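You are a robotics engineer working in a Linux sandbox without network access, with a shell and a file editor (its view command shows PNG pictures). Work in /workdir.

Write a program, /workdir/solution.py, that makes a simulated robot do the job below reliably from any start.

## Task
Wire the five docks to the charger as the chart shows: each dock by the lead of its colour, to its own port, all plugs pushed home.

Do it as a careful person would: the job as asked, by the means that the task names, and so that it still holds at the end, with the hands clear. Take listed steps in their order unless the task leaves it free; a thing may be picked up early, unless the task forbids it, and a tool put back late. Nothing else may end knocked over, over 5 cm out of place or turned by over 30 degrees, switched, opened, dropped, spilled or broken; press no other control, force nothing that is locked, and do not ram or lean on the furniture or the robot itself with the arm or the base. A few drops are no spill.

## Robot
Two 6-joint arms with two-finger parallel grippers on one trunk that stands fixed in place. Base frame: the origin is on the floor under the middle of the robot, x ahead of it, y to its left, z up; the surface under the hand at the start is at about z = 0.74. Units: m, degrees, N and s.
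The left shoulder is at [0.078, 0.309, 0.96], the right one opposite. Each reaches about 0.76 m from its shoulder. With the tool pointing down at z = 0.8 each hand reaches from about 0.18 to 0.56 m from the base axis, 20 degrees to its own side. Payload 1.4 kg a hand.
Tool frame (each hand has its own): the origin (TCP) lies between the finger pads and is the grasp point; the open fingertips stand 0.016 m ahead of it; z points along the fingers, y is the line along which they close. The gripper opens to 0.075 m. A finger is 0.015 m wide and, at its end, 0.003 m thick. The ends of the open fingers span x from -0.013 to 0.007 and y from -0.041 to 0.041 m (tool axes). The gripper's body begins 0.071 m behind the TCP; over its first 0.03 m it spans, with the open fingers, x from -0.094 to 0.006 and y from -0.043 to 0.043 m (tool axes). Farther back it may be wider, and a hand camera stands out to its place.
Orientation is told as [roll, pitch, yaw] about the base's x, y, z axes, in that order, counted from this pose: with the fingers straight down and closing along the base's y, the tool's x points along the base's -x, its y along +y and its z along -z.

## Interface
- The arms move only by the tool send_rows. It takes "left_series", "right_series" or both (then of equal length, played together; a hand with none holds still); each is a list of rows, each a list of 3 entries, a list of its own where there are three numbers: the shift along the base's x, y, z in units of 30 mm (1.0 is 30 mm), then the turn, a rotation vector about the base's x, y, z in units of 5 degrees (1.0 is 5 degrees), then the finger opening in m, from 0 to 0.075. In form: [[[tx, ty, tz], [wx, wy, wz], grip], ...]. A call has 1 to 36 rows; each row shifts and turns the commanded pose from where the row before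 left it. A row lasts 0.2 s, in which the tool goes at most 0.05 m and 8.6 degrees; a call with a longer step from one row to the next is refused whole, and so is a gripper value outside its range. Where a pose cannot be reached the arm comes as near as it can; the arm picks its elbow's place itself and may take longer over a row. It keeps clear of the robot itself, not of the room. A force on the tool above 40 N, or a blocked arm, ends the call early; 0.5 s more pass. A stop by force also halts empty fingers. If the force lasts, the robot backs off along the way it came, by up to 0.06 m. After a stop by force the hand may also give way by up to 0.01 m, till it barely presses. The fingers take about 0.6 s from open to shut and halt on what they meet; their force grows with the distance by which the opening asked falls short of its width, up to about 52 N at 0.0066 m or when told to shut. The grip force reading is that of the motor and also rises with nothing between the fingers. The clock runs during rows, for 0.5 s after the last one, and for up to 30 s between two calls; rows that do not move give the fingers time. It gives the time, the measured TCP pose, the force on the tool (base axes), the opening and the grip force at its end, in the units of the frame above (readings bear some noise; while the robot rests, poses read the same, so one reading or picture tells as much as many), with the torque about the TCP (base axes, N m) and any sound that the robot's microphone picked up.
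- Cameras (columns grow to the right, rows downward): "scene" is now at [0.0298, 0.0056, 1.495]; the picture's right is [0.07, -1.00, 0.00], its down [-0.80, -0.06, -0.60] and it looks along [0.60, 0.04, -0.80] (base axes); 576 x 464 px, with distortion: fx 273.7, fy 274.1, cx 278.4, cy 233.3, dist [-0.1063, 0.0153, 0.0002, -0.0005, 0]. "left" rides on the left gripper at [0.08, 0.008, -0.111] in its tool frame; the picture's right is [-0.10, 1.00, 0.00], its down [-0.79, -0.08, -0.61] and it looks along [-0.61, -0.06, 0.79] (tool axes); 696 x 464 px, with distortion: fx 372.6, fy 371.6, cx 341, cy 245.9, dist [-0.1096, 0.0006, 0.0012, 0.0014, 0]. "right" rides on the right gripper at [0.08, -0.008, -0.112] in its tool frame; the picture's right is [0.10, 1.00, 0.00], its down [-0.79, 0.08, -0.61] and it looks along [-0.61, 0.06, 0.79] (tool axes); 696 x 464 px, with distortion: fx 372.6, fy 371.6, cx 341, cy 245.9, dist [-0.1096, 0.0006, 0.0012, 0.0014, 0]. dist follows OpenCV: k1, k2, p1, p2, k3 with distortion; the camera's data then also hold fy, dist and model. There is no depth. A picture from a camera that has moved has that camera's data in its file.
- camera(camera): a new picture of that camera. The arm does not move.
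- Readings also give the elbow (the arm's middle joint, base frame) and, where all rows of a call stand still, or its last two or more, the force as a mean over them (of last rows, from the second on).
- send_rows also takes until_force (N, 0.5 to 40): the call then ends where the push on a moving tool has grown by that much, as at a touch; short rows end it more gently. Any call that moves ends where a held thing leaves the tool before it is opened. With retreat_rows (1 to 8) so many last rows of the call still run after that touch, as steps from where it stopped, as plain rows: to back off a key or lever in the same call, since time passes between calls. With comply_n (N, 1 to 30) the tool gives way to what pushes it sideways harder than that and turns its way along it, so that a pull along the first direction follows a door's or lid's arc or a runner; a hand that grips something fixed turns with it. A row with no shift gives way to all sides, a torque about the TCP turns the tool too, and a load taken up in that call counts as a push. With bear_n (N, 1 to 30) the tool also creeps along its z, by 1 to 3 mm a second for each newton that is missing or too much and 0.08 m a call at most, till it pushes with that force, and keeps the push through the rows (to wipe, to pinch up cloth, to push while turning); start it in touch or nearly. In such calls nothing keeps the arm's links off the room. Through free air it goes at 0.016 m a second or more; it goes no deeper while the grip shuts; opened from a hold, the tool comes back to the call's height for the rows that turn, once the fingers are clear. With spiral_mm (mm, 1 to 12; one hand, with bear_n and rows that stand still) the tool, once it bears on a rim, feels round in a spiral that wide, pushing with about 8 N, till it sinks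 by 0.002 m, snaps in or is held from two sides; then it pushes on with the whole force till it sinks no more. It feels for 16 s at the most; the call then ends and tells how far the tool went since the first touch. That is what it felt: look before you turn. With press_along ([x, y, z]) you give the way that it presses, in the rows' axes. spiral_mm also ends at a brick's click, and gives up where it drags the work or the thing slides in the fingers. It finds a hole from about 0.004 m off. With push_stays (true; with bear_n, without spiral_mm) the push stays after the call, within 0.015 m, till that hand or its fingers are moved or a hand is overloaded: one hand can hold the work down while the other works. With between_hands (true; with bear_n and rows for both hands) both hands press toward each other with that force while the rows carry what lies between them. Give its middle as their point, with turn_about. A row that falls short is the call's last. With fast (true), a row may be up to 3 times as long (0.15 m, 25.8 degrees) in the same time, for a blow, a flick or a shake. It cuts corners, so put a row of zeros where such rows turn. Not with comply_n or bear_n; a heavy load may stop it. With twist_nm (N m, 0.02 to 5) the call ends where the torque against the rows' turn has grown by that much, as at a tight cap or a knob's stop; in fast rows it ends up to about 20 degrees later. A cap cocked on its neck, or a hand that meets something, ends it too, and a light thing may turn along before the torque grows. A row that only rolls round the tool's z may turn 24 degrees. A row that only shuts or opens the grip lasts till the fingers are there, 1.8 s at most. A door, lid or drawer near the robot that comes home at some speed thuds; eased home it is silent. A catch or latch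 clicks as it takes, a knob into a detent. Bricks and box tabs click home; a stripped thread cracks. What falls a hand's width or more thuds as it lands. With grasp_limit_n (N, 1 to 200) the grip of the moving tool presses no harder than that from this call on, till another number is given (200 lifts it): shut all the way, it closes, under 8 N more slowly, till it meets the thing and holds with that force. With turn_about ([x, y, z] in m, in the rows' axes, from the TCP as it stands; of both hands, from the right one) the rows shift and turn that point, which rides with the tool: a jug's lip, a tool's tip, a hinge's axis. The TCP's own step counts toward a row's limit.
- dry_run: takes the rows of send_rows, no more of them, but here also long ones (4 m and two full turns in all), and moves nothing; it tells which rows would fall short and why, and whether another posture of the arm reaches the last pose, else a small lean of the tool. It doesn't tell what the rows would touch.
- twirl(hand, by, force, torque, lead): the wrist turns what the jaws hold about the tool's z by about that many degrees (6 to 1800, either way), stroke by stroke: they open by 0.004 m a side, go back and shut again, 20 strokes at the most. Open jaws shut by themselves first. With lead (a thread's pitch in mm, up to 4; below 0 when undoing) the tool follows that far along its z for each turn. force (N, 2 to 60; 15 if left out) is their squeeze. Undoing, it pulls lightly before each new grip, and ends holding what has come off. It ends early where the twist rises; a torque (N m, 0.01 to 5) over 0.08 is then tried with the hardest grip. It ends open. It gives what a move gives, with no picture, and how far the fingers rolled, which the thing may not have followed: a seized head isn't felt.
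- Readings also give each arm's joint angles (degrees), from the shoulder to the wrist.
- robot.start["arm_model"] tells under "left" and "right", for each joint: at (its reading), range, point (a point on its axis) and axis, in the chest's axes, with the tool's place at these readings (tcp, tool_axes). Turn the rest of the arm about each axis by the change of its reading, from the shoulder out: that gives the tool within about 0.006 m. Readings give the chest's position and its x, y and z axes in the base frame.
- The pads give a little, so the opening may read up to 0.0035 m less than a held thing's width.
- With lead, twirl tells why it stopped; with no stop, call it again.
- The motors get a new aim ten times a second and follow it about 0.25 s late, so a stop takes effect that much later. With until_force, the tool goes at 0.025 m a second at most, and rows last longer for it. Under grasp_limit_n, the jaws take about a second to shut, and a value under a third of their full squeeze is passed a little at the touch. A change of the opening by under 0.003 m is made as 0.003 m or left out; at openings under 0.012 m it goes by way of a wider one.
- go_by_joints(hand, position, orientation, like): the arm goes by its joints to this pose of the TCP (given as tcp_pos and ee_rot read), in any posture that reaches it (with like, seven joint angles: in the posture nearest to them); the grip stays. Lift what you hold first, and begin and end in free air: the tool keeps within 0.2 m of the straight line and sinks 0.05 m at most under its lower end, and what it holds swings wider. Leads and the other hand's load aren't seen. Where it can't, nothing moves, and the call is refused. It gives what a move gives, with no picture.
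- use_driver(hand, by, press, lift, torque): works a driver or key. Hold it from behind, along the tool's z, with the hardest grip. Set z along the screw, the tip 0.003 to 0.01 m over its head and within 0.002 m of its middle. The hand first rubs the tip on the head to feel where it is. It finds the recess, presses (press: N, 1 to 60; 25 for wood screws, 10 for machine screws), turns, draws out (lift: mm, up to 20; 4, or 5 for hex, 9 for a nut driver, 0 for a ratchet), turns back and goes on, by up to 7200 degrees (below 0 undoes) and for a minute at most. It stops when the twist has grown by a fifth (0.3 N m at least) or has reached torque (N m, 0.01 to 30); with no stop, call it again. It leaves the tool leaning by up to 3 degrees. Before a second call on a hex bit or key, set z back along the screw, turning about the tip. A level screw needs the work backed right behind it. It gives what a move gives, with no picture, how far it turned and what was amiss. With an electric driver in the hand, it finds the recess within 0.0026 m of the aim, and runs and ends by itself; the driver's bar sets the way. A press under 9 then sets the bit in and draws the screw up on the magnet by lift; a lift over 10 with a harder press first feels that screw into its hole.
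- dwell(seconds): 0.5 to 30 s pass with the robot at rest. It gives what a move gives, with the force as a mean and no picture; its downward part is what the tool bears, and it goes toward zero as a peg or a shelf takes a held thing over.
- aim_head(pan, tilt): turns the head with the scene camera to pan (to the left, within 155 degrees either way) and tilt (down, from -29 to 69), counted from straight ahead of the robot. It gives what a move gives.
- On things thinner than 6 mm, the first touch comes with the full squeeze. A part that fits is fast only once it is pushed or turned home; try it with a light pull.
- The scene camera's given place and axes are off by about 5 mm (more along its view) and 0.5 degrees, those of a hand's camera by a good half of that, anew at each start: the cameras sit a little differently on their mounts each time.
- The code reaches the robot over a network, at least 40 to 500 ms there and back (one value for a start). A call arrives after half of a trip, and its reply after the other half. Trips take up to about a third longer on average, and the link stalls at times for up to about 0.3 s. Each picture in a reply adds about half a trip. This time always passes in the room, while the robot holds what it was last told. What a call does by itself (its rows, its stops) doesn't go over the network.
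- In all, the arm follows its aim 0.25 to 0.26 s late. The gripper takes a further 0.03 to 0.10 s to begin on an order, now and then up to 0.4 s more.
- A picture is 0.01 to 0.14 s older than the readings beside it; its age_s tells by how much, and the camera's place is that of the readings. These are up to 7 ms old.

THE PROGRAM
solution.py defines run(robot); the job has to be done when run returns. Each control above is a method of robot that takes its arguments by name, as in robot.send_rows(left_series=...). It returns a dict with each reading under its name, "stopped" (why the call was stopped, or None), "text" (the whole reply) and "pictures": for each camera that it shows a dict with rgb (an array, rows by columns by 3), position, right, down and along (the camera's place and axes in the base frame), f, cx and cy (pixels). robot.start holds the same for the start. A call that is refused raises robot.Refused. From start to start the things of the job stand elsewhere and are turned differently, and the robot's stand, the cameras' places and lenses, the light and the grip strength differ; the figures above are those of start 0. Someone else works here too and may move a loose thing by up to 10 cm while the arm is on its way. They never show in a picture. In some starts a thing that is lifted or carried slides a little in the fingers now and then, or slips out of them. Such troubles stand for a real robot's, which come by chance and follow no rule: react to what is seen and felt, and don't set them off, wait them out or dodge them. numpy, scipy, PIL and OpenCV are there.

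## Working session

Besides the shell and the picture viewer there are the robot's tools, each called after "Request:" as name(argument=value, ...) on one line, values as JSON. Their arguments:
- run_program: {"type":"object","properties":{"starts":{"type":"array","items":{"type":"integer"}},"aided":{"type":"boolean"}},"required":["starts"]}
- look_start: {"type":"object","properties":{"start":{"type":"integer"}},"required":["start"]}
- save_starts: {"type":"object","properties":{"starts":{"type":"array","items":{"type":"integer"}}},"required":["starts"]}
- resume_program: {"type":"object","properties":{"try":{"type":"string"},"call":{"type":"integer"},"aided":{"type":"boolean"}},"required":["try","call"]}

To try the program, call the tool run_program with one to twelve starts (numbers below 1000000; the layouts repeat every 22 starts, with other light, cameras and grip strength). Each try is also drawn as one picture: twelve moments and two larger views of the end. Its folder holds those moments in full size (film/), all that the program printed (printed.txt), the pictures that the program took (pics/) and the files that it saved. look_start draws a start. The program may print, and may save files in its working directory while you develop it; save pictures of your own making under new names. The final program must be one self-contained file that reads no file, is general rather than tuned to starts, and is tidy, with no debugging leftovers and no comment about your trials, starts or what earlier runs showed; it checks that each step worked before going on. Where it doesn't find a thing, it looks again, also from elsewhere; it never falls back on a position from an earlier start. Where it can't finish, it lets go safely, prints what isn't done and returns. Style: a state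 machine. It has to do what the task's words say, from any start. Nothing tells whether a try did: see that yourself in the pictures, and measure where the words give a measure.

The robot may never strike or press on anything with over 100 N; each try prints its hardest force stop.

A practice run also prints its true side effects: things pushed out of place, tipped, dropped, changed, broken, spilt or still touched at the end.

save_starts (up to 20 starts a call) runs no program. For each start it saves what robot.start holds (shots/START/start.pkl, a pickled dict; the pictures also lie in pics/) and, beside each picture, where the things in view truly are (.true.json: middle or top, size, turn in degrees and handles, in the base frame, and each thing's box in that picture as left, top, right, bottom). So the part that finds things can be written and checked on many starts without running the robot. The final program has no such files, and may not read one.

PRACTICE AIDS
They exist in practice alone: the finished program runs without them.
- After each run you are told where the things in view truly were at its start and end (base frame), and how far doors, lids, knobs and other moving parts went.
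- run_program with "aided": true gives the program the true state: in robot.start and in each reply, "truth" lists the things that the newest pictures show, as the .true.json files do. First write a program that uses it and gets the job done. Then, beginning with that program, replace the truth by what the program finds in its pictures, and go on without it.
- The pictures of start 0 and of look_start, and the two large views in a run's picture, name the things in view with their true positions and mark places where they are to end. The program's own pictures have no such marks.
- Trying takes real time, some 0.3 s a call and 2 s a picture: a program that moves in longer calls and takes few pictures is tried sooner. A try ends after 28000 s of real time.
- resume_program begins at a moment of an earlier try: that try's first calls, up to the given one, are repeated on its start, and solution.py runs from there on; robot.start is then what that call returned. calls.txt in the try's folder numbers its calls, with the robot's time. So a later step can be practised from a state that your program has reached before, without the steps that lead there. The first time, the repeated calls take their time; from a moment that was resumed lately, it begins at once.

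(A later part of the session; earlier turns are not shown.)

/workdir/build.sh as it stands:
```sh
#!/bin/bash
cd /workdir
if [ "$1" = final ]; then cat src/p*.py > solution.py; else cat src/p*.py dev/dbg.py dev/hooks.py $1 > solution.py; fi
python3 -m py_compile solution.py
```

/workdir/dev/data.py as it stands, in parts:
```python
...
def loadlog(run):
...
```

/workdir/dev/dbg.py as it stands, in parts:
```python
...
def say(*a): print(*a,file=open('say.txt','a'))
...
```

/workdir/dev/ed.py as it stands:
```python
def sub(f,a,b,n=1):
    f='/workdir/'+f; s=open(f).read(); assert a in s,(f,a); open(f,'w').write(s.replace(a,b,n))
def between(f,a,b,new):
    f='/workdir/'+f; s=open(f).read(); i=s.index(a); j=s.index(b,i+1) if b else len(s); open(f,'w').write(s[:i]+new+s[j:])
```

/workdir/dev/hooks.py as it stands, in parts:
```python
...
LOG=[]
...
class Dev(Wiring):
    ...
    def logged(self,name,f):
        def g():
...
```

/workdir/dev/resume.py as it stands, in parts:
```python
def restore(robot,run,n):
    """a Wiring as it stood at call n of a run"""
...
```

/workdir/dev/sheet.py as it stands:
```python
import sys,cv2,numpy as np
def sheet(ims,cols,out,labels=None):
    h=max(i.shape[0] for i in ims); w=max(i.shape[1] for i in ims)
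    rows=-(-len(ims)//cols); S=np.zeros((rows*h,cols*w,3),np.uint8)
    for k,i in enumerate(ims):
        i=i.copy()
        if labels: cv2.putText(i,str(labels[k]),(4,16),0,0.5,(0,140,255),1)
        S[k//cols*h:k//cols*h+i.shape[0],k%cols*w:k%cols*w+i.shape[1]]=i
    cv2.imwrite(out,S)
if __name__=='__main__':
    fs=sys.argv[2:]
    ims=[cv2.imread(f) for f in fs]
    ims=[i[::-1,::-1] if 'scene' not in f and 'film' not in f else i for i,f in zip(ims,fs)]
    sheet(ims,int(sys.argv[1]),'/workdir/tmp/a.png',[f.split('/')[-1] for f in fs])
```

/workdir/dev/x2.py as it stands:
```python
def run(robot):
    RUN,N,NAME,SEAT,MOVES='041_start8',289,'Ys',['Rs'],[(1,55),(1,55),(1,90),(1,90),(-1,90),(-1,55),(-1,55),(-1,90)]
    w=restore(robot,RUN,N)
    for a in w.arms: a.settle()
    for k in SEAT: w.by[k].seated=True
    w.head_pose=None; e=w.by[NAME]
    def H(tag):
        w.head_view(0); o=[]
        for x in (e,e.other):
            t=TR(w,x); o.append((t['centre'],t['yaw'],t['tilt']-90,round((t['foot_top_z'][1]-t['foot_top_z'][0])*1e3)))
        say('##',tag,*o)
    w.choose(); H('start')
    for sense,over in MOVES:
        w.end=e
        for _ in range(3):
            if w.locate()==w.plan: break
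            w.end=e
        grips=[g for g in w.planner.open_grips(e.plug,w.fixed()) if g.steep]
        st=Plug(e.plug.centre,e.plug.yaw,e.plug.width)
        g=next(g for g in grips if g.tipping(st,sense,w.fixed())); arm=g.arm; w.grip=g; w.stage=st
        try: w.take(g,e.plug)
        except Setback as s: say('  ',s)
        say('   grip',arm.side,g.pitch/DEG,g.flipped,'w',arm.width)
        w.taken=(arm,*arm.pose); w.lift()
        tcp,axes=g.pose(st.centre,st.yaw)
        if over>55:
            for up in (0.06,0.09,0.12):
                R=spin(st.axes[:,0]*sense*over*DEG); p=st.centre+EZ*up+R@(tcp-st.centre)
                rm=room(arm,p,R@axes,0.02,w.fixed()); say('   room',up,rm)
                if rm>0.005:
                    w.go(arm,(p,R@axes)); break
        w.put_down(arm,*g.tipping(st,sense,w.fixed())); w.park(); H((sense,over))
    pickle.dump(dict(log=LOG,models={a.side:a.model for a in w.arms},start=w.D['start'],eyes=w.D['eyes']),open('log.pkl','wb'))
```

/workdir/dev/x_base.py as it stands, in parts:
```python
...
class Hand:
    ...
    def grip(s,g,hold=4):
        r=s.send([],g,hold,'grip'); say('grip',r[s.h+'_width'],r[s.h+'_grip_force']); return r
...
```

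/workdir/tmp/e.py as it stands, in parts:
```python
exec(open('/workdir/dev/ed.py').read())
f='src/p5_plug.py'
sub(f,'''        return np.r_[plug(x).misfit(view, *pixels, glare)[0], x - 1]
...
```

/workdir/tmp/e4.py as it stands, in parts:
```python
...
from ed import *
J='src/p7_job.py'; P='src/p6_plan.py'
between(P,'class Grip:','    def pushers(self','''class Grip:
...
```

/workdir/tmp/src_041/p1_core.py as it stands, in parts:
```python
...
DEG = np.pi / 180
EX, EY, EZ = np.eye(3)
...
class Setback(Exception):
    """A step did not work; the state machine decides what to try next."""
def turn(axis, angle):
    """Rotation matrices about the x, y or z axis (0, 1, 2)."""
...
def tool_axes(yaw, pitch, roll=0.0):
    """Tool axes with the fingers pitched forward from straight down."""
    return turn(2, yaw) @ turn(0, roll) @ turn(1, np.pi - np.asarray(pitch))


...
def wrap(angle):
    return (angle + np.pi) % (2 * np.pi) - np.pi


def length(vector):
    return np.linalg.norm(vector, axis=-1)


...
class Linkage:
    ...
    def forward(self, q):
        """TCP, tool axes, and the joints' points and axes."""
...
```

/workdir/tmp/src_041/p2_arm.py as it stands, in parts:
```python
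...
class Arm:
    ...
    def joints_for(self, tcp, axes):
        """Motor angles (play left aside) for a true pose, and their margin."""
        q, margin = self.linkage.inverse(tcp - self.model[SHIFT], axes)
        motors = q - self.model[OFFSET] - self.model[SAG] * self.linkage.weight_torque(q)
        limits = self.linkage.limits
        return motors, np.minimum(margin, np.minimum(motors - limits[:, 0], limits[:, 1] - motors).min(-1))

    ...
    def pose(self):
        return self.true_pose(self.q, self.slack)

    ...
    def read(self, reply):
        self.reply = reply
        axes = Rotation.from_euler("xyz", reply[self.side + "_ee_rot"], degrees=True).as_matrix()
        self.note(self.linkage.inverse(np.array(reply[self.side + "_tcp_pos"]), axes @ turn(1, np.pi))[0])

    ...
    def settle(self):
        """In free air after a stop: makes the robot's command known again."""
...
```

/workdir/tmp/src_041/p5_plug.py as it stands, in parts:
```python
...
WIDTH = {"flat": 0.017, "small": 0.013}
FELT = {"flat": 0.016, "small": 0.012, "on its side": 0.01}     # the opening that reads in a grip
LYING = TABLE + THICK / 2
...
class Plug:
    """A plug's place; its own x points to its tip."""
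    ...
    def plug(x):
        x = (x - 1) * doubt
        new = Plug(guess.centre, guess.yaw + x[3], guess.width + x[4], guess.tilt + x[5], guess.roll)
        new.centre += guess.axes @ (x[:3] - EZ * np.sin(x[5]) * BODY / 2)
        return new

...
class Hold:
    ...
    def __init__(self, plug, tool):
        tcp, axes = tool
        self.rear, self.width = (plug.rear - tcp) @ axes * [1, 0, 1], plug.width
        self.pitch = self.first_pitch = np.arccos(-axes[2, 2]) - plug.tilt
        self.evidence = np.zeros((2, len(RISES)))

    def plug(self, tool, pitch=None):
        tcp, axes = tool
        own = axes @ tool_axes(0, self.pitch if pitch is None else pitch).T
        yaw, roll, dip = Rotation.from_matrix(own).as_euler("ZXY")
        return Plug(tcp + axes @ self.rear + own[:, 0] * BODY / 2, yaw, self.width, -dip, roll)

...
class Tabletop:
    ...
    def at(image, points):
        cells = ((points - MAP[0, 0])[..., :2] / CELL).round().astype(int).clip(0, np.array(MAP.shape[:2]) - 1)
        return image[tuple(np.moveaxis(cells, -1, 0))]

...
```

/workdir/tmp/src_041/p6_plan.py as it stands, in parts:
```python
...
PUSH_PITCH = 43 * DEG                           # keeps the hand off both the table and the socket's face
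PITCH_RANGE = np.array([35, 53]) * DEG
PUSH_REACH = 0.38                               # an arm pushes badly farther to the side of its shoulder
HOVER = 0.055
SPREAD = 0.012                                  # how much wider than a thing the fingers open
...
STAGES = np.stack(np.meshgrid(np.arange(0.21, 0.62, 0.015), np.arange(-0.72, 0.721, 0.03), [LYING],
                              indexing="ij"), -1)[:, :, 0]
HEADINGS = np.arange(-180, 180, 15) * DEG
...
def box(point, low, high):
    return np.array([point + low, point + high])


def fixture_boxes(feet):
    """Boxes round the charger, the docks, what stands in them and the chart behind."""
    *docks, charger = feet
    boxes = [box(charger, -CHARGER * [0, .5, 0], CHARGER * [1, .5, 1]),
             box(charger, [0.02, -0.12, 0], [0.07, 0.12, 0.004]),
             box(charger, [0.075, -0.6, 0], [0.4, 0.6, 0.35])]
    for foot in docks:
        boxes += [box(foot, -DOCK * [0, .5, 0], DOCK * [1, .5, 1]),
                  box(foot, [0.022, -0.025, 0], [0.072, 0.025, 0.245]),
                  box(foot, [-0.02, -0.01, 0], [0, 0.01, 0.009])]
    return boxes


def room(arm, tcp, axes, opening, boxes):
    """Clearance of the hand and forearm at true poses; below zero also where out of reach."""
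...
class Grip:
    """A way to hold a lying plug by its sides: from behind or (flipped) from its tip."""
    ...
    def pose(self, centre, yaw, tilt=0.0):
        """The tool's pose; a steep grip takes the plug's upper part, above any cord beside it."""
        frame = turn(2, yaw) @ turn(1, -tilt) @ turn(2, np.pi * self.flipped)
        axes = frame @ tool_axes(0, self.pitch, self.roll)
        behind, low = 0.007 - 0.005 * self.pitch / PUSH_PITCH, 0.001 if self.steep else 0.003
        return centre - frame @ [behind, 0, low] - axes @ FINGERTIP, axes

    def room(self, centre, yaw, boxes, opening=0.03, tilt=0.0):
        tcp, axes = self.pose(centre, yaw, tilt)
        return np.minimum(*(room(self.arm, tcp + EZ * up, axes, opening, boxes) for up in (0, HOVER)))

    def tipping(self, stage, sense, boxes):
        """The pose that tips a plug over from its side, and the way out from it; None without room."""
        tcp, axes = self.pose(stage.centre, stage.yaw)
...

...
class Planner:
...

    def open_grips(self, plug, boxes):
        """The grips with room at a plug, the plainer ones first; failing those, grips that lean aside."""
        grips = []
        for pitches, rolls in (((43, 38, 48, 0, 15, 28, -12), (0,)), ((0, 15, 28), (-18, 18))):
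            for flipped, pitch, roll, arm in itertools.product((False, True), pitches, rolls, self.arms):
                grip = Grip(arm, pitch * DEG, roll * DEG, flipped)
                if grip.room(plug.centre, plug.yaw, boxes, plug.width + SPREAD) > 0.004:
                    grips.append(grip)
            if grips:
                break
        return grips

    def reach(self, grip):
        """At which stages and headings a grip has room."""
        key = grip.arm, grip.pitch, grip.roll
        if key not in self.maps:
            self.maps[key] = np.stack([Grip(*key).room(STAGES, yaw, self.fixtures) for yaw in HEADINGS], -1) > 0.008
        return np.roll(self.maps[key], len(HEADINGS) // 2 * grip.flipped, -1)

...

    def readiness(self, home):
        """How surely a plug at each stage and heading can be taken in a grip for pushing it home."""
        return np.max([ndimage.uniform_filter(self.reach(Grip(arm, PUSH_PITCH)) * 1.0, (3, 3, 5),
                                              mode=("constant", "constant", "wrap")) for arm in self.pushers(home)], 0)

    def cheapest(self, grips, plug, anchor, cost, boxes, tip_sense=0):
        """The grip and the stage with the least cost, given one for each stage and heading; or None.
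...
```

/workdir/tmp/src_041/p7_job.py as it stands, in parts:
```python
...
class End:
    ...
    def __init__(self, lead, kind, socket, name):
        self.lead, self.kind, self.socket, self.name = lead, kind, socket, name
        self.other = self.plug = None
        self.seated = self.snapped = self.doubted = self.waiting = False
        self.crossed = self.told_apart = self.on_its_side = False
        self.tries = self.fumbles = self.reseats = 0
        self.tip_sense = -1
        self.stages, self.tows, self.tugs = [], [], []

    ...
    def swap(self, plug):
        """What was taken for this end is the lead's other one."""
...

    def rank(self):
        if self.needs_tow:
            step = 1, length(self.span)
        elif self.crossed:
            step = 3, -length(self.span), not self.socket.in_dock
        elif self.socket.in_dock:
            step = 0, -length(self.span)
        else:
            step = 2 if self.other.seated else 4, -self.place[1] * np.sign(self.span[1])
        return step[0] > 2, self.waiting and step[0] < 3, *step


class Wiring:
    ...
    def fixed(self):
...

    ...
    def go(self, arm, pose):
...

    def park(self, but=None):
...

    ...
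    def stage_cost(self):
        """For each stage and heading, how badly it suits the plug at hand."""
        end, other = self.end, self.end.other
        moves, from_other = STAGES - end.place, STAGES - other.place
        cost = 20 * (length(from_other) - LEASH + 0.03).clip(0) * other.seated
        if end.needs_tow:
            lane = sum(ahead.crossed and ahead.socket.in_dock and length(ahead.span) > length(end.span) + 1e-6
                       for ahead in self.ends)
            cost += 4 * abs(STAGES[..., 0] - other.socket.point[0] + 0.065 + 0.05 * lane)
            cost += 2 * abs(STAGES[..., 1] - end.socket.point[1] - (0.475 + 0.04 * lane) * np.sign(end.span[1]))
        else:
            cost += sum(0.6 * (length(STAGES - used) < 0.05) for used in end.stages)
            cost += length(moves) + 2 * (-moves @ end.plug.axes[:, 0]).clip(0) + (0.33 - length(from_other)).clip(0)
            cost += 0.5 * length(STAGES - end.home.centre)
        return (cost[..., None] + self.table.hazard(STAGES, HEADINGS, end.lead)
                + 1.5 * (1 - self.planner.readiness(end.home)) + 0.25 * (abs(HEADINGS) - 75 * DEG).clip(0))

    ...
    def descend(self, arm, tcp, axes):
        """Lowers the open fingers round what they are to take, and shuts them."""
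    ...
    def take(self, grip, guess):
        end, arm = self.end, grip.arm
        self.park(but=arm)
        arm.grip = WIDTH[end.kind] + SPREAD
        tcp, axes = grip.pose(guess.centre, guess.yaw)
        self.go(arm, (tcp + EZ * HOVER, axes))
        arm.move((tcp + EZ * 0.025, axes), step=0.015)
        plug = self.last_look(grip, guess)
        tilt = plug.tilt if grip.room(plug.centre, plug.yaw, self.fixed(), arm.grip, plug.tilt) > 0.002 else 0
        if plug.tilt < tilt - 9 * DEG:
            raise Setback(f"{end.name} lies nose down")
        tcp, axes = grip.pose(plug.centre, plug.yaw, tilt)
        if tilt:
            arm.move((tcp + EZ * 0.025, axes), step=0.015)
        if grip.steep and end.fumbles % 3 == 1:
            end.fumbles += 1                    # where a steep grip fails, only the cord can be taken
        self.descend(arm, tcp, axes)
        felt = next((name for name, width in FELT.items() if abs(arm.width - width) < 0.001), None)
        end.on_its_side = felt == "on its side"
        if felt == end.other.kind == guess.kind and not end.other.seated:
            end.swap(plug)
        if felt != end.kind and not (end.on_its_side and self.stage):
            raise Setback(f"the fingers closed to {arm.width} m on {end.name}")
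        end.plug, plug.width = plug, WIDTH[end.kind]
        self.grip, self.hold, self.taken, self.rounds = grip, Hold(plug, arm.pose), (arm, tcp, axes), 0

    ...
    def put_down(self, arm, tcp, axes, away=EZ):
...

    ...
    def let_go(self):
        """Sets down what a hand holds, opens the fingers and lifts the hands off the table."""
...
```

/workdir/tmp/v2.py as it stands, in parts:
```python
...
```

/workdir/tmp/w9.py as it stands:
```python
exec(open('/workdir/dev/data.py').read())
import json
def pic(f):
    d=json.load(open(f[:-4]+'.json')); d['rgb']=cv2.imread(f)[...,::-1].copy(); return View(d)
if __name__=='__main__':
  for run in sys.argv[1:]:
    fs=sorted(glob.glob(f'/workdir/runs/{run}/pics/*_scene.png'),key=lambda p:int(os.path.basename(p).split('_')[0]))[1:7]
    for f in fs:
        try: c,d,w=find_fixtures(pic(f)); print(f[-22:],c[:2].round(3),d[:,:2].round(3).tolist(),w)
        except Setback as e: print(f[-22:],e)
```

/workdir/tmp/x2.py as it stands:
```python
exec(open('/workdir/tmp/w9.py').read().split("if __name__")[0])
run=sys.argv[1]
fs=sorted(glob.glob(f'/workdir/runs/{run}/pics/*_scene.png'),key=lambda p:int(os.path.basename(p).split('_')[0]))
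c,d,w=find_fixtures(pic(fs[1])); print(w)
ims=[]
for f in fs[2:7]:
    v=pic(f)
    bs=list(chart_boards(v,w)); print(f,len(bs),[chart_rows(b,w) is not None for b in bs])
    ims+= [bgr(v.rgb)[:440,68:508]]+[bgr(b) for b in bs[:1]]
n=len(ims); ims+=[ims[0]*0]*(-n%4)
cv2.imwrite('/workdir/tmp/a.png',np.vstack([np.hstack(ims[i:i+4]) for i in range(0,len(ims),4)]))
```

View /workdir/runs/042_start8/film.png

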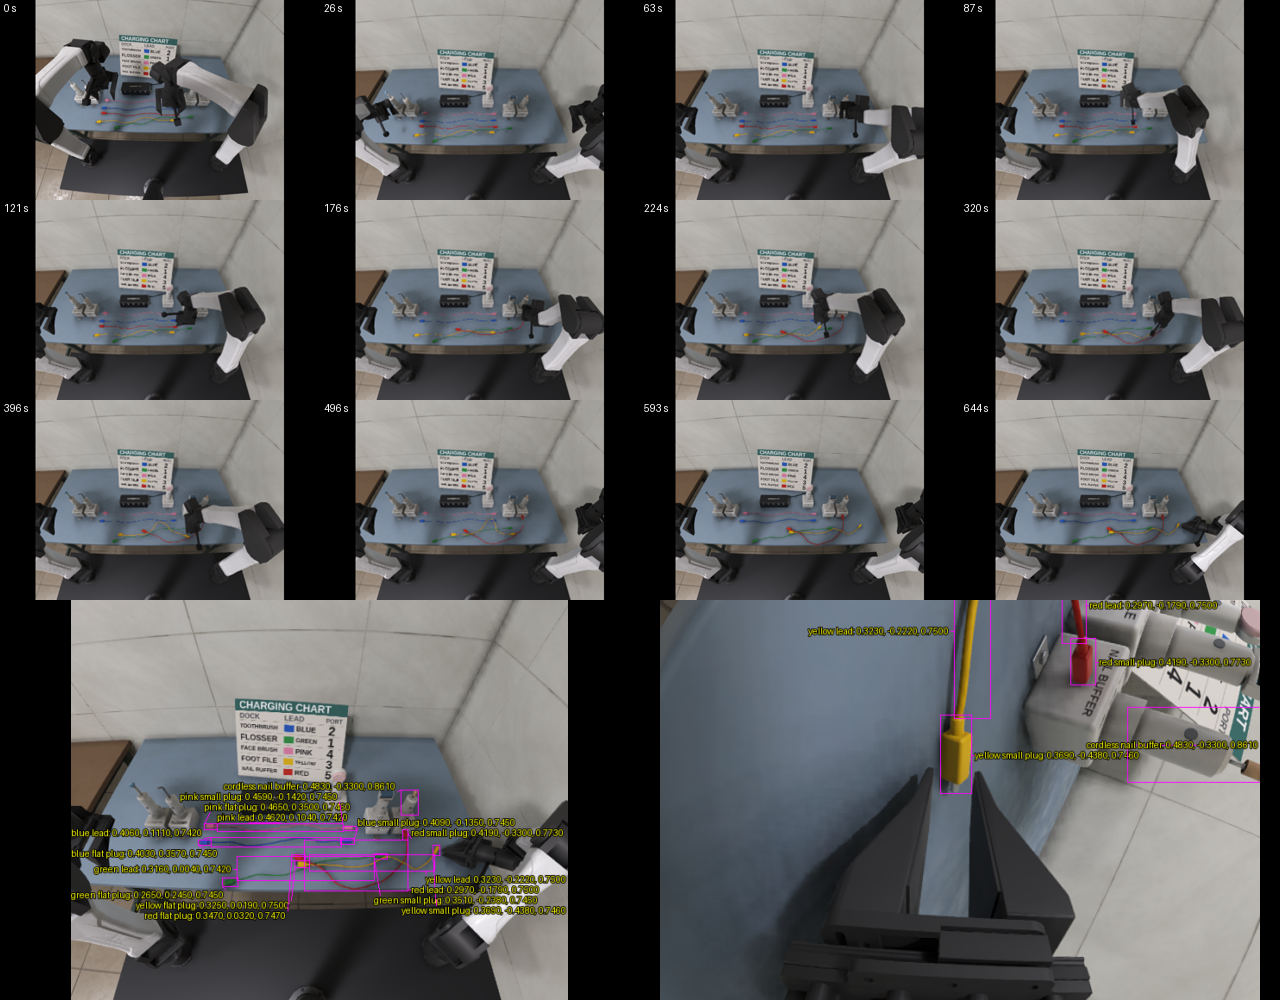

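```bash
cd /workdir; python3 - <<'E'
s=open('dev/x2.py').read()
s=s.replace("[(1,55),(1,55),(1,90),(1,90),(-1,90),(-1,55),(-1,55),(-1,90)]","[(-1,55),(-1,55),(-1,90),(-1,90),(1,90),(1,90),(1,55)]")
s=s.replace("        w.put_down(arm,*g.tipping(st,sense,w.fixed())); w.park(); H((sense,over))","        try: w.put_down(arm,*g.tipping(st,sense,w.fixed()))\n        except Setback as s: say('  ',s); w.let_go()\n        w.park(); H((sense,over))")
s=s.replace("        st=Plug(e.plug.centre,e.plug.yaw,e.plug.width)\n        g=next(g for g in grips if g.tipping(st,sense,w.fixed())); arm=g.arm;","        cost=(length(STAGES-e.plug.centre)[...,None]+0.2*abs(wrap(HEADINGS-e.plug.yaw)))\n        g,st=w.planner.cheapest(grips,e.plug,e.other.place,cost,w.fixed(),sense); say('   stage',st.centre,st.yaw/DEG); arm=g.arm;")
open('dev/x2.py','w').write(s)
E
./build.sh "dev/resume.py dev/x2.py"
```

```text
(no output)
```

Request:
resume_program(try="041_start8", call=289, aided=true)

```text
start 8: the program ran to its end; ended at 810 s after 109 calls; force stops 0; side effects: none; picture: runs/043_start8/film.png
truly, at the start (base frame, m): blue lead middle [0.406, 0.111, 0.742]; blue flat plug middle [0.403, 0.357, 0.745], turned 1.0 degrees; blue small plug middle [0.409, -0.135, 0.745], turned -179.0 degrees; green lead middle [0.32, 0.006, 0.742]; green flat plug middle [0.265, 0.243, 0.745], turned 23.0 degrees; green small plug middle [0.35, -0.236, 0.745], turned -172.0 degrees; pink lead middle [0.462, 0.104, 0.742]; pink flat plug middle [0.465, 0.35, 0.745], turned -1.0 degrees; pink small plug middle [0.459, -0.142, 0.745], turned 179.0 degrees; yellow lead middle [0.319, 0.126, 0.743]; yellow flat plug middle [0.301, 0.368, 0.745], turned 11.0 degrees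; yellow small plug middle [0.324, -0.118, 0.745], turned -180.0 degrees; red lead middle [0.362, 0.105, 0.742]; red flat plug middle [0.364, 0.351, 0.745], turned 0.0 degrees; red small plug middle [0.361, -0.14, 0.745], turned 180.0 degrees; cordless foot file middle [0.483, -0.24, 0.86], turned -90.0 degrees
truly, at the end (base frame, m): blue lead middle [0.406, 0.111, 0.742]; blue flat plug middle [0.403, 0.357, 0.745], turned 1.0 degrees; blue small plug middle [0.409, -0.135, 0.745], turned 179.0 degrees; green lead middle [0.312, 0.002, 0.742]; green flat plug middle [0.265, 0.244, 0.745], turned 17.0 degrees; green small plug middle [0.351, -0.241, 0.745], turned -173.0 degrees; pink lead middle [0.462, 0.104, 0.742]; pink flat plug middle [0.465, 0.35, 0.745], turned -1.0 degrees; pink small plug middle [0.459, -0.142, 0.745], turned 179.0 degrees; yellow lead middle [0.304, -0.28, 0.749]; yellow flat plug middle [0.336, -0.039, 0.75], turned -16.0 degrees; yellow small plug middle [0.304, -0.512, 0.746], turned -168.0 degrees; red lead middle [0.298, -0.2, 0.75]; red flat plug middle [0.363, -0.003, 0.747], turned -22.0 degrees; red small plug middle [0.419, -0.33, 0.773], turned -89.0 degrees; cordless toothbrush middle [0.483, 0.53, 0.883], turned -90.0 degrees
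```

```bash
cd /workdir; cat runs/043_start8/say.txt
```

```text
## start ([0.361, -0.448, 0.746], -155.0, 0, 13) ([0.324, 0.019, 0.75], -6.0, 0, 20)
   stage [ 0.315  -0.51    0.7455] -45.0
    land [ 0.3 -0.5  0.1] 
   grip right 0.0 False w 0.0104
## (-1, 55) ([0.306, -0.51, 0.747], -147.0, 0, 15) ([0.336, -0.04, 0.75], -14.0, 3, 21)
   stage [ 0.315  -0.51    0.7455] -59.99999999999998
    land [-2.2 -1.5 -0.9] 
   grip right 14.999999999999998 False w 0.01
## (-1, 55) ([0.304, -0.508, 0.747], -150.0, 0, 14) ([0.337, -0.039, 0.75], -14.0, 3, 20)
   stage [ 0.315  -0.51    0.7455] -59.99999999999998
    land [-0.8  1.3 -0.7] 
   grip right 14.999999999999998 False w 0.01
   room 0.06 -1.0
   room 0.09 -1.0
   room 0.12 -1.0
## (-1, 90) ([0.305, -0.509, 0.747], -151.0, 0, 14) ([0.337, -0.039, 0.75], -14.0, 2, 20)
   stage [ 0.315  -0.51    0.7455] -59.99999999999998
    land [-2.1  0.1 -0.8] 
   grip right 14.999999999999998 False w 0.01
   room 0.06 -1.0
   room 0.09 -1.0
   room 0.12 -1.0
## (-1, 90) ([0.306, -0.51, 0.747], -150.0, 0, 14) ([0.336, -0.04, 0.75], -14.0, 2, 21)
   stage [ 0.33   -0.51    0.7455] -59.99999999999998
    land [ 0.1  0.2 -1.2] 
   grip right 0.0 False w 0.0104
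   room 0.06 -1.0
   room 0.09 -1.0
   room 0.12 -1.0
STOP stopped in row 10 (right hand): the arm was blocked (forearm on something outside); the commanded pose is now the measured one
   the right arm stopped: stopped in row 10 (right hand): the arm was blocked (forearm on something outside); the commanded pose is now the measured one
STOP stopped (right hand): the arm was blocked (forearm on something outside); the commanded pose is now the measured one
## (1, 90) ([0.306, -0.508, 0.746], -164.0, 0, 13) ([0.336, -0.039, 0.75], -16.0, 0, 20)
   stage [ 0.33   -0.51    0.7455] -59.99999999999998
    land [ 0.3  0.9 -0.4] 
   grip right 0.0 False w 0.0104
   room 0.06 -1.0
   room 0.09 -1.0
   room 0.12 -1.0
STOP stopped in row 10 (right hand): the arm was blocked (forearm on something outside); the commanded pose is now the measured one
   the right arm stopped: stopped in row 10 (right hand): the arm was blocked (forearm on something outside); the commanded pose is now the measured one
## (1, 90) ([0.306, -0.509, 0.746], -165.0, 0, 13) ([0.336, -0.039, 0.75], -16.0, 0, 20)
   stage [ 0.33   -0.51    0.7455] -59.99999999999998
    land [-1.  -1.1 -0.8] 
   grip right 0.0 False w 0.01
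STOP stopped in row 11 (right hand): the arm was blocked (forearm on something outside); the commanded pose is now the measured one
   the right arm stopped: stopped in row 11 (right hand): the arm was blocked (forearm on something outside); the commanded pose is now the measured one
## (1, 55) ([0.304, -0.512, 0.746], -168.0, 0, 13) ([0.336, -0.039, 0.75], -16.0, 0, 20)
```

```bash
cd /workdir; cat > tmp/r3.py <<'E'
exec(open('/workdir/dev/data.py').read())
import re
D=loadlog('041_start8'); arm=D['arms']['right']
def show(tag,tcp,axes):
    q,m=arm.joints_for(tcp,axes); rt,ra,j,h=arm.linkage.forward(q)
    print(tag,'q',(q/DEG).round(),'elbow',j[2].round(3),'wristpitch',j[3].round(3),'wrist',j[4].round(3),'motor',(j[4]-0.065*h[4]).round(3))
for st,sense in ((Plug([.33,-.51,LYING],-60*DEG,.013),1),(Plug([.315,-.51,LYING],-60*DEG,.013),-1),(Plug([.365,-.443,LYING],-55*DEG,.013),1)):
    g=Grip(arm,0.0); w=g.tipping(st,sense,[]); 
    if w: show('tip',*w[:2]); show('away',w[0]+w[2]*HOVER,w[1])
for r in (-38,0,38):
    for yaw in (-60,-30,0,30): show('push %d %d'%(r,yaw),*Grip(arm,43*DEG,r*DEG).pose(np.array([.37,-.3,LYING]),yaw*DEG))
for run in '041_start3 041_start8 036_start18 041_start9 041_start14'.split():
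    for l in open(f'/workdir/runs/{run}/say.txt'):
        if l.startswith('    grip'): g=l.split()[2]
        m=re.match(r' +low ([\d.]+) at.* w ([\d.]+) .*width ([\d.]+)',l)
        if m and int(g)<35: print(g,m[2],'%.1f'%(float(m[3])*1e3),end=' | ')
    print()
E
python3 tmp/r3.py
```

```text
tip q [-65.  50.  94.  41.  34.  -6.] elbow [ 0.155 -0.501  1.129] wristpitch [ 0.217 -0.634  0.924] wrist [ 0.214 -0.628  0.851] motor [ 0.242 -0.686  0.845]
away q [-72.  48.  89.  58.  35. -18.] elbow [ 0.127 -0.504  1.138] wristpitch [ 0.181 -0.668  0.954] wrist [ 0.175 -0.65   0.882] motor [ 0.194 -0.709  0.866]
tip q [-53.  46. 105.  25.  34.   5.] elbow [ 0.184 -0.468  1.145] wristpitch [ 0.257 -0.566  0.924] wrist [ 0.26 -0.57  0.85] motor [ 0.299 -0.622  0.855]
away q [-61.  42. 102.  44.  34.  -8.] elbow [ 0.154 -0.471  1.157] wristpitch [ 0.227 -0.604  0.955] wrist [ 0.223 -0.595  0.882] motor [ 0.254 -0.652  0.874]
push -38 -60 q [ 19.  53.  83.  73. 137.  79.] elbow [ 0.278 -0.223  1.118] wristpitch [ 0.444 -0.165  0.937] wrist [ 0.41  -0.177  0.872] motor [ 0.464 -0.158  0.841]
push -38 -30 q [ 25.  38. 113.  26. 144.  40.] elbow [ 0.227 -0.223  1.167] wristpitch [ 0.337 -0.173  0.945] wrist [ 0.34  -0.171  0.872] motor [ 0.399 -0.144  0.874]
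push -38 0 q [ 24.  33. 141. -31. 133.  -4.] elbow [ 0.21  -0.232  1.181] wristpitch [ 0.235 -0.221  0.93 ] wrist [ 0.276 -0.202  0.871] motor [ 0.323 -0.181  0.911]
push -38 30 q [ 12.  43. 156. -73. 102. -38.] elbow [ 0.255 -0.257  1.153] wristpitch [ 0.177 -0.274  0.914] wrist [ 0.235 -0.261  0.871] motor [ 0.272 -0.253  0.924]
push 0 -60 q [ 16.  25. 126.  16. 130.  73.] elbow [ 0.187 -0.265  1.199] wristpitch [ 0.305 -0.232  0.979] wrist [ 0.321 -0.227  0.907] motor [ 0.382 -0.211  0.922]
push 0 -30 q [ 10.  21. 142. -19. 115.  33.] elbow [ 0.171 -0.281  1.207] wristpitch [ 0.245 -0.268  0.966] wrist [ 0.288 -0.26   0.907] motor [ 0.34  -0.251  0.945]
push 0 0 q [ -2.  21. 148. -32.  88.   1.] elbow [ 0.173 -0.303  1.207] wristpitch [ 0.224 -0.304  0.96 ] wrist [ 0.276 -0.306  0.907] motor [ 0.322 -0.307  0.952]
push 0 30 q [-13.  21. 142. -18.  61. -32.] elbow [ 0.17  -0.325  1.207] wristpitch [ 0.245 -0.342  0.967] wrist [ 0.287 -0.351  0.907] motor [ 0.339 -0.363  0.944]
push 38 -60 q [  7.  42. 157. -69. 116.  72.] elbow [ 0.254 -0.275  1.158] wristpitch [ 0.174 -0.286  0.918] wrist [ 0.231 -0.278  0.871] motor [ 0.272 -0.273  0.921]
push 38 -30 q [-16.  42. 155. -72.  74.  39.] elbow [ 0.251 -0.354  1.155] wristpitch [ 0.177 -0.333  0.914] wrist [ 0.235 -0.349  0.871] motor [ 0.271 -0.36   0.924]
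push 38 0 q [-27.  33. 140. -29.  44.   6.] elbow [ 0.207 -0.375  1.181] wristpitch [ 0.235 -0.389  0.931] wrist [ 0.274 -0.409  0.871] motor [ 0.321 -0.433  0.91 ]
push 38 30 q [-27.  39. 112.  29.  34. -39.] elbow [ 0.226 -0.384  1.165] wristpitch [ 0.336 -0.44   0.945] wrist [ 0.337 -0.441  0.871] motor [ 0.395 -0.47   0.873]
0 17.0 16.0 | -12 17.0 16.0 | 0 17.7 17.5 | 0 17.0 16.4 | -12 13.0 12.1 | 0 17.7 22.6 | 0 17.0 16.0 | 0 13.0 12.1 | 0 15.0 15.6 | -12 16.8 16.0 | -12 15.1 15.6 | 0 17.0 16.0 | 15 14.5 14.8 | 28 13.0 10.1 | 
0 13.0 12.2 | -12 13.0 12.2 | 28 13.0 11.8 | 28 12.8 25.2 | 15 13.0 12.2 | 15 14.7 15.2 | -12 13.0 12.2 | 0 15.0 15.5 | 0 13.0 10.4 | 0 13.0 10.0 | 28 13.0 11.8 | 0 17.0 15.9 | 28 17.0 15.5 | 0 17.0 16.3 | 
0 13.0 12.0 | 0 13.0 12.0 | 28 13.0 12.3 | -12 17.0 16.0 | 0 17.0 16.0 | 0 17.0 17.6 | 0 17.0 16.0 | 0 17.0 16.1 | 0 13.1 25.1 | 0 13.2 25.1 | 0 13.0 12.0 | 15 17.0 10.1 | 15 17.0 9.9 | 28 17.0 9.9 | 28 17.0 16.0 | 
-12 13.0 12.1 | 15 13.0 12.1 | 0 17.0 16.0 | 0 17.0 16.0 | 0 17.0 16.0 | 
28 13.0 12.0 | -12 17.0 16.1 | 28 17.0 16.1 | -12 13.0 12.0 | 0 17.0 16.0 | 0 17.0 16.1 | 0 17.0 10.2 | 28 17.0 10.0 | 
```

```bash
cd /workdir; python3 - <<'E'
exec(open('dev/ed.py').read())
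P='src/p6_plan.py'
sub(P,"PUSH_REACH = 0.38 ","CORNER = 38 * DEG                               # the roll of a grip for a plug that stands on an edge\nPUSH_REACH = 0.38 ")
sub(P,'''    """Boxes round the charger, the docks, what stands in them and the chart behind."""''','''    """Boxes round the charger, the docks, what stands in them, the chart and all past the table's ends."""''')
sub(P,"             box(charger, [0.075, -0.6, 0], [0.4, 0.6, 0.35])]","             box(charger, [0.075, -0.6, 0], [0.4, 0.6, 0.35]),\n             box(charger, [-1, -1.2, 0], [1, -0.84, 1]), box(charger, [-1, 0.84, 0], [1, 1.2, 1])]")
between(P,"        frame = turn(2, yaw) @ turn(1, -tilt) @ turn(2, np.pi * self.flipped)","        return centre - frame",
'''        frame = turn(2, yaw + np.pi * self.flipped) @ turn(0, self.roll) @ turn(1, tilt if self.flipped else -tilt)
        axes = frame @ tool_axes(0, self.pitch)
        behind, low = 0.007 - 0.005 * self.pitch / PUSH_PITCH, 0.001 if self.steep or self.roll else 0.003
''')
between(P,"    def open_grips(","    def reach(",
'''    def open_grips(self, plug, boxes, roll=0.0):
        """The grips with room at a plug, the plainer ones first; failing those, grips that lean aside.

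        The grips for pushing have the given roll.
        """
        plain = ([(pitch * DEG, roll) for pitch in (43, 38, 48)] + [(pitch * DEG, 0) for pitch in (0, 15, 28, -12)])
        leaning = [(pitch * DEG, side * 18 * DEG) for pitch in (0, 15, 28) for side in (-1, 1)]
        for choices in (plain, leaning):
            grips = [Grip(arm, *angles, flipped) for flipped in (False, True) for angles in choices
                     for arm in self.arms if not (flipped and angles[1] == roll != 0)]
            grips = [grip for grip in grips if grip.room(plug.centre, plug.yaw, boxes, plug.width + SPREAD) > 0.004]
            if grips:
                break
        return grips

''')
sub(P,"    def readiness(self, home):","    def readiness(self, home, roll):")
sub(P,"self.reach(Grip(arm, PUSH_PITCH)) * 1.0","self.reach(Grip(arm, PUSH_PITCH, roll)) * 1.0")
sub('src/p5_plug.py',"np.arccos(-axes[2, 2]) - plug.tilt","np.arcsin(axes[:, 2] @ plug.axes[:, 0])")
E
grep -n "Tabletop(\|self.fixed()" src/p7_job.py | head -40; grep -n "FINGERTIP" src/p*.py; cat dev/ed.py
```

```text
99:        return self.fixed() + [box(other.pose[0], [-0.14, -0.09, -0.02], [0.11, 0.09, 0.3])
131:                if left and room(arm, tcp, axes, arm.grip, self.fixed()) > 0.026:
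249:        self.table = Tabletop(self.survey.place_head(self.head_view(self.looks)), self.eyes["head"], self.fixed())
290:            arms = [grip.arm for grip in self.planner.open_grips(guess, self.fixed())
334:        grips = self.planner.open_grips(end.plug, self.fixed())
349:            choice = self.planner.cheapest(steep or grips, end.plug, end.other.place, cost, self.fixed(), sense)
385:        tilt = plug.tilt if grip.room(plug.centre, plug.yaw, self.fixed(), arm.grip, plug.tilt) > 0.002 else 0
428:            ways = (self.grip.tipping(stage, sense, self.fixed()) for sense in (end.tip_sense, -end.tip_sense))
454:                    + 3 * (0.1 - gap(STAGES[..., None, :], 0, self.fixed())).clip(0)
458:            grips = [grip for grip in self.planner.open_grips(piece, self.fixed()) if grip.steep]
459:            choice = self.planner.cheapest(grips, piece, end.other.place, cost, self.fixed())
src/p4_hand.py:8:FINGERTIP = np.array([0.0052, 0, 0.0156])
src/p4_hand.py:9:OPEN_TIPS = FINGERTIP + np.outer([-1, 1], EY) * (OPEN / 2 + 0.0019)
src/p6_plan.py:126:        return centre - frame @ [behind, 0, low] - axes @ FINGERTIP, axes
def sub(f,a,b,n=1):
    f='/workdir/'+f; s=open(f).read(); assert a in s,(f,a); open(f,'w').write(s.replace(a,b,n))
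def between(f,a,b,new):
    f='/workdir/'+f; s=open(f).read(); i=s.index(a); j=s.index(b,i+1) if b else len(s); open(f,'w').write(s[:i]+new+s[j:])
```

```bash
cd /workdir; python3 - <<'E'
exec(open('dev/ed.py').read())
P='src/p6_plan.py'
sub(P,"box(charger, [-1, -1.2, 0], [1, -0.84, 1]), box(charger, [-1, 0.84, 0], [1, 1.2, 1])]","box(charger, [-0.5, -1, 0], [0.2, -0.84, 0.35]), box(charger, [-0.5, 0.84, 0], [0.2, 1, 0.35])]")
J='src/p7_job.py'
sub(J,"        self.tip_sense = -1\n","        self.roll, self.tip_sense = 0.0, -1\n")
sub(J,"    def rank(self):",'''    def note_feel(self, grip, felt):
        """A twisted cord rolls its plug: infers how it lies from the way that the fingers met it."""
        leaning = abs(grip.roll) == CORNER
        self.on_its_side = felt == "on its side" and not leaning
        if felt == "on an edge" and not leaning:
            self.roll = self.roll or CORNER
        elif felt == "on its side" and leaning:
            self.roll = -self.roll
        elif not leaning or felt != self.kind:
            self.roll = 0.0

    def rank(self):''')
sub(J,"self.planner.readiness(end.home))","self.planner.readiness(end.home, end.roll))")
sub(J,"grips = self.planner.open_grips(end.plug, self.fixed())","grips = self.planner.open_grips(end.plug, self.fixed(), end.roll)")
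between(J,"        arm.grip = WIDTH[end.kind] + SPREAD\n","        self.go(arm, (tcp + EZ * HOVER",
'''        arm.grip = WIDTH[end.kind] + SPREAD
        if abs(grip.roll) == CORNER:
            guess = Plug(guess.centre + EZ * 0.003, guess.yaw, WIDTH[end.kind], roll=grip.roll)
        tcp, axes = grip.pose(guess.centre, guess.yaw)
''')
between(J,"        if grip.steep and end.fumbles % 3 == 1:","        end.plug, plug.width = plug",
'''        steep_try = grip.steep and end.fumbles % 3 == 1
        end.fumbles += steep_try                # where a steep grip fails, only the cord can be taken
        self.descend(arm, tcp, axes)
        felt = next((name for name, width in FELT.items() if abs(arm.width - width) < 0.001), None)
        if felt == end.other.kind == guess.kind and not end.other.seated:
            end.swap(plug)
        elif 0.0012 < arm.width - FELT[end.kind] < 0.0045 and (not grip.steep or plug.width > WIDTH[end.kind] + 0.001):
            felt = "on an edge"
        end.note_feel(grip, felt)
        rolled = felt in ("on an edge", "on its side")
        if felt != end.kind and not (rolled and self.stage):
            end.fumbles -= rolled and not self.around.flanked
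            raise Setback(f"the fingers closed to {arm.width} m on {end.name}")
''')
E
cat > dev/x3.py <<'E'

def run(robot):
    RUN,N,SEAT='041_start8',158,['Rs']
    w=restore(robot,RUN,N); w.t0=time.time()
    for a in w.arms: a.settle()
    for k in SEAT: w.by[k].seated=True
    w.head_pose=None
    for name in 'choose locate search plan grasp set_aside tug carry align push release recover finish inspect reseat'.split():
        setattr(w,name,w.logged(name,getattr(w,name)))
    state=w.choose; e=w.by['Ys']
    while state and not e.seated and e.tries<10:
        try: state=state()
        except w.troubles: state=w.recover
    pickle.dump(dict(log=LOG,models={a.side:a.model for a in w.arms},start=w.D['start'],eyes=w.D['eyes']),open('log.pkl','wb'))
E
./build.sh "dev/resume.py dev/x3.py"; sed -n 155,160p runs/041_start8/calls.txt
```

```text
155 314.2 s send_rows
156 316.3 s send_rows
157 317.7 s send_rows
158 319.6 s send_rows
159 322.9 s send_rows
160 322.9 s camera
```

Request:
resume_program(try="041_start8", call=158, aided=true)

```text
start 8: the program ran to its end; ended at 400 s after 38 calls; force stops 0; side effects: none; picture: runs/044_start8/film.png
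truly, at the start (base frame, m): blue lead middle [0.406, 0.111, 0.742]; blue flat plug middle [0.403, 0.357, 0.745], turned 1.0 degrees; blue small plug middle [0.409, -0.135, 0.745], turned -179.0 degrees; green lead middle [0.32, 0.006, 0.742]; green flat plug middle [0.265, 0.243, 0.745], turned 23.0 degrees; green small plug middle [0.35, -0.236, 0.745], turned -172.0 degrees; pink lead middle [0.462, 0.104, 0.742]; pink flat plug middle [0.465, 0.35, 0.745], turned -1.0 degrees; pink small plug middle [0.459, -0.142, 0.745], turned 179.0 degrees; yellow lead middle [0.319, 0.126, 0.743]; yellow flat plug middle [0.301, 0.368, 0.745], turned 11.0 degrees; yellow small plug middle [0.324, -0.118, 0.745], turned -180.0 degrees; red lead middle [0.362, 0.105, 0.742]; red flat plug middle [0.364, 0.351, 0.745], turned 0.0 degrees; red small plug middle [0.361, -0.14, 0.745], turned 180.0 degrees; cordless foot file middle [0.483, -0.24, 0.86], turned -90.0 degrees
truly, at the end (base frame, m): blue lead middle [0.406, 0.111, 0.742]; blue flat plug middle [0.403, 0.357, 0.745], turned 1.0 degrees; blue small plug middle [0.409, -0.135, 0.745], turned -179.0 degrees; green lead middle [0.32, 0.007, 0.742]; green flat plug middle [0.265, 0.244, 0.745], turned 21.0 degrees; green small plug middle [0.35, -0.234, 0.745], turned -176.0 degrees; pink lead middle [0.462, 0.104, 0.742]; pink flat plug middle [0.465, 0.35, 0.745], turned -1.0 degrees; pink small plug middle [0.459, -0.142, 0.745], turned 179.0 degrees; yellow lead middle [0.331, -0.048, 0.75]; yellow flat plug middle [0.312, 0.195, 0.745], turned 3.0 degrees; yellow small plug middle [0.421, -0.24, 0.773], turned -90.0 degrees; red lead middle [0.295, -0.169, 0.749]; red flat plug middle [0.328, 0.052, 0.747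], turned -25.0 degrees; red small plug middle [0.419, -0.33, 0.773], turned -91.0 degrees; cordless foot file middle [0.483, -0.24, 0.86], turned -90.0 degrees
the yellow lead's dock plug is home
```

```bash
cd /workdir; python3 dev/brief.py 044_start8 -v
```

```text
 choose#160
Ys #163 at [0.344 -0.266] yaw -51 w 10.5 |err [2 6 -3] yaw -0 ttilt 0 FLANKED plan#165 grip right 28 stage [0.36 -0.27] -45 grasp#165 land [-2.4 -1.1 -1.3] low 0.04 at [0.341 -0.268] yaw -52 w 13.0 |err [3 3 -42] yaw -0 ttilt -3 width 0.0118 set_aside#171
Ys #175 at [0.361 -0.27] yaw -54 w 12.0 |err [1 6 -2] yaw -1 ttilt 0 plan#177 grip right 43 grasp#177 land [-1.1 -0.7 -0.6] low 0.06 at [0.359 -0.271] yaw -56 w 13.0 |err [0 4 -38] yaw -0 ttilt 0 width 0.0118 carry#183 hold #185 0.10 [9.7 0.1 3.6] lp 45 tilt -2 true 0 align#185 hold #188 0.10 [9.7 0.1 3.5] lp 45 tilt -0 true 2 miss [2.2 2.6] true [0 2 3.8] shift [-0.6 0.8] score 0.83 hold #191 0.09 [9.9 0.1 3.7] lp 45 tilt -0 true 2 miss [-0.1 -0.4] true [2 0 -0.2] shift [-0.4 0.9] score 0.76 push#191 *snap release#193 
```

```bash
cd /workdir; sed -i "s/'041_start8',158/'041_start8',207/" dev/x3.py; ./build.sh "dev/resume.py dev/x3.py"
```

```text
(no output)
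```

Request:
resume_program(try="041_start8", call=207, aided=true)

```text
start 8: the program ran to its end; ended at 536 s after 54 calls; force stops 0; side effects: none; picture: runs/045_start8/film.png
truly, at the start (base frame, m): blue lead middle [0.406, 0.111, 0.742]; blue flat plug middle [0.403, 0.357, 0.745], turned 1.0 degrees; blue small plug middle [0.409, -0.135, 0.745], turned -179.0 degrees; green lead middle [0.32, 0.006, 0.742]; green flat plug middle [0.265, 0.243, 0.745], turned 23.0 degrees; green small plug middle [0.35, -0.236, 0.745], turned -172.0 degrees; pink lead middle [0.462, 0.104, 0.742]; pink flat plug middle [0.465, 0.35, 0.745], turned -1.0 degrees; pink small plug middle [0.459, -0.142, 0.745], turned 179.0 degrees; yellow lead middle [0.319, 0.126, 0.743]; yellow flat plug middle [0.301, 0.368, 0.745], turned 11.0 degrees; yellow small plug middle [0.324, -0.118, 0.745], turned -180.0 degrees; red lead middle [0.362, 0.105, 0.742]; red flat plug middle [0.364, 0.351, 0.745], turned 0.0 degrees; red small plug middle [0.361, -0.14, 0.745], turned 180.0 degrees; cordless foot file middle [0.483, -0.24, 0.86], turned -90.0 degrees
truly, at the end (base frame, m): blue lead middle [0.406, 0.111, 0.742]; blue flat plug middle [0.403, 0.357, 0.745], turned 1.0 degrees; blue small plug middle [0.409, -0.135, 0.745], turned -179.0 degrees; green lead middle [0.314, 0.004, 0.742]; green flat plug middle [0.265, 0.245, 0.745], turned 20.0 degrees; green small plug middle [0.351, -0.24, 0.745], turned -172.0 degrees; pink lead middle [0.462, 0.104, 0.742]; pink flat plug middle [0.465, 0.35, 0.745], turned -1.0 degrees; pink small plug middle [0.459, -0.142, 0.745], turned 179.0 degrees; yellow lead middle [0.353, -0.132, 0.749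]; yellow flat plug middle [0.306, 0.081, 0.745], turned 16.0 degrees; yellow small plug middle [0.421, -0.24, 0.774], turned -90.0 degrees; red lead middle [0.295, -0.169, 0.748]; red flat plug middle [0.333, 0.05, 0.746], turned -29.0 degrees; red small plug middle [0.419, -0.33, 0.773], turned -91.0 degrees; cordless foot file middle [0.483, -0.24, 0.86], turned -90.0 degrees
the yellow lead's dock plug is home
```

```bash
cd /workdir; python3 dev/brief.py 045_start8 -v
```

```text
 choose#209
Ys #212 at [0.327 -0.333] yaw -56 w 12.1 |err [2 6 -4] yaw -1 ttilt 0 plan#214 grip right 43 grasp#214 land [-0.2 1 -0.1] !! SETBACK the fingers closed to 0.0152 m on Ys low 0.12 at [0.324 -0.335] yaw -59 w 10.6 |err [1 3 0] yaw 0 ttilt 0 width 0.0152 recover#219 choose#221
Ys #223 at [0.327 -0.334] yaw -59 w 12.0 |err [1 5 -4] yaw -1 ttilt 0 plan#225 grip right 0 stage [0.39 -0.39] -60 grasp#225 land [-0.1 -1.7 -0.6] low 0.02 at [0.325 -0.337] yaw -58 w 13.0 |err [2 3 -43] yaw -0 ttilt 0 width 0.0155 set_aside#231
Ys #235 at [0.393 -0.383] yaw -68 w 12.6 |err [0 8 -5] yaw -7 ttilt -10 plan#237 grip right 43 roll38 grasp#237 NOSEDOWN -6 land [7.6 -1 -0.9] fixed low 0.13 at [0.389 -0.385] yaw -64 w 13.0 |err [-6 -1 -37] yaw -0 ttilt -6 width 0.0118 carry#245 hold #247 0.11 [12 -0.4 -0.9] lp 47 tilt -5 true -2 align#247 hold #250 0.12 [11.9 -0.4 -0.9] lp 47 tilt -3 true 0 miss [-1.4 -9.8] true [0 -1.6 -9] shift [-0.3 1.1] score 0.81 hold #253 0.12 [11.8 -0.4 -1] lp 47 tilt -2 true 1 miss [0.2 5.2] true [0 0 6.4] shift [-0.4 0.8] score 0.78 hold #256 0.12 [11.8 -0.4 -1.1] lp 48 tilt -2 true -1 miss [-0.2 -0.1] true [1 0 -0.4] shift [-0.3 1.1] score 0.77 push#256 *snap release#258 
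```

```bash
cd /workdir; python3 tmp/v2.py 3 036_start14:436,448,508,450 036_start13:308,368 036_start18:396,479 041_start3:564; python3 - <<'E'
import cv2
a=cv2.imread('/workdir/tmp/a.png'); cv2.imwrite('/workdir/tmp/a.png',cv2.resize(a,None,fx=.8,fy=.8,interpolation=cv2.INTER_AREA))
E
```

```text
176 176
128 128
149 149
198 198
```

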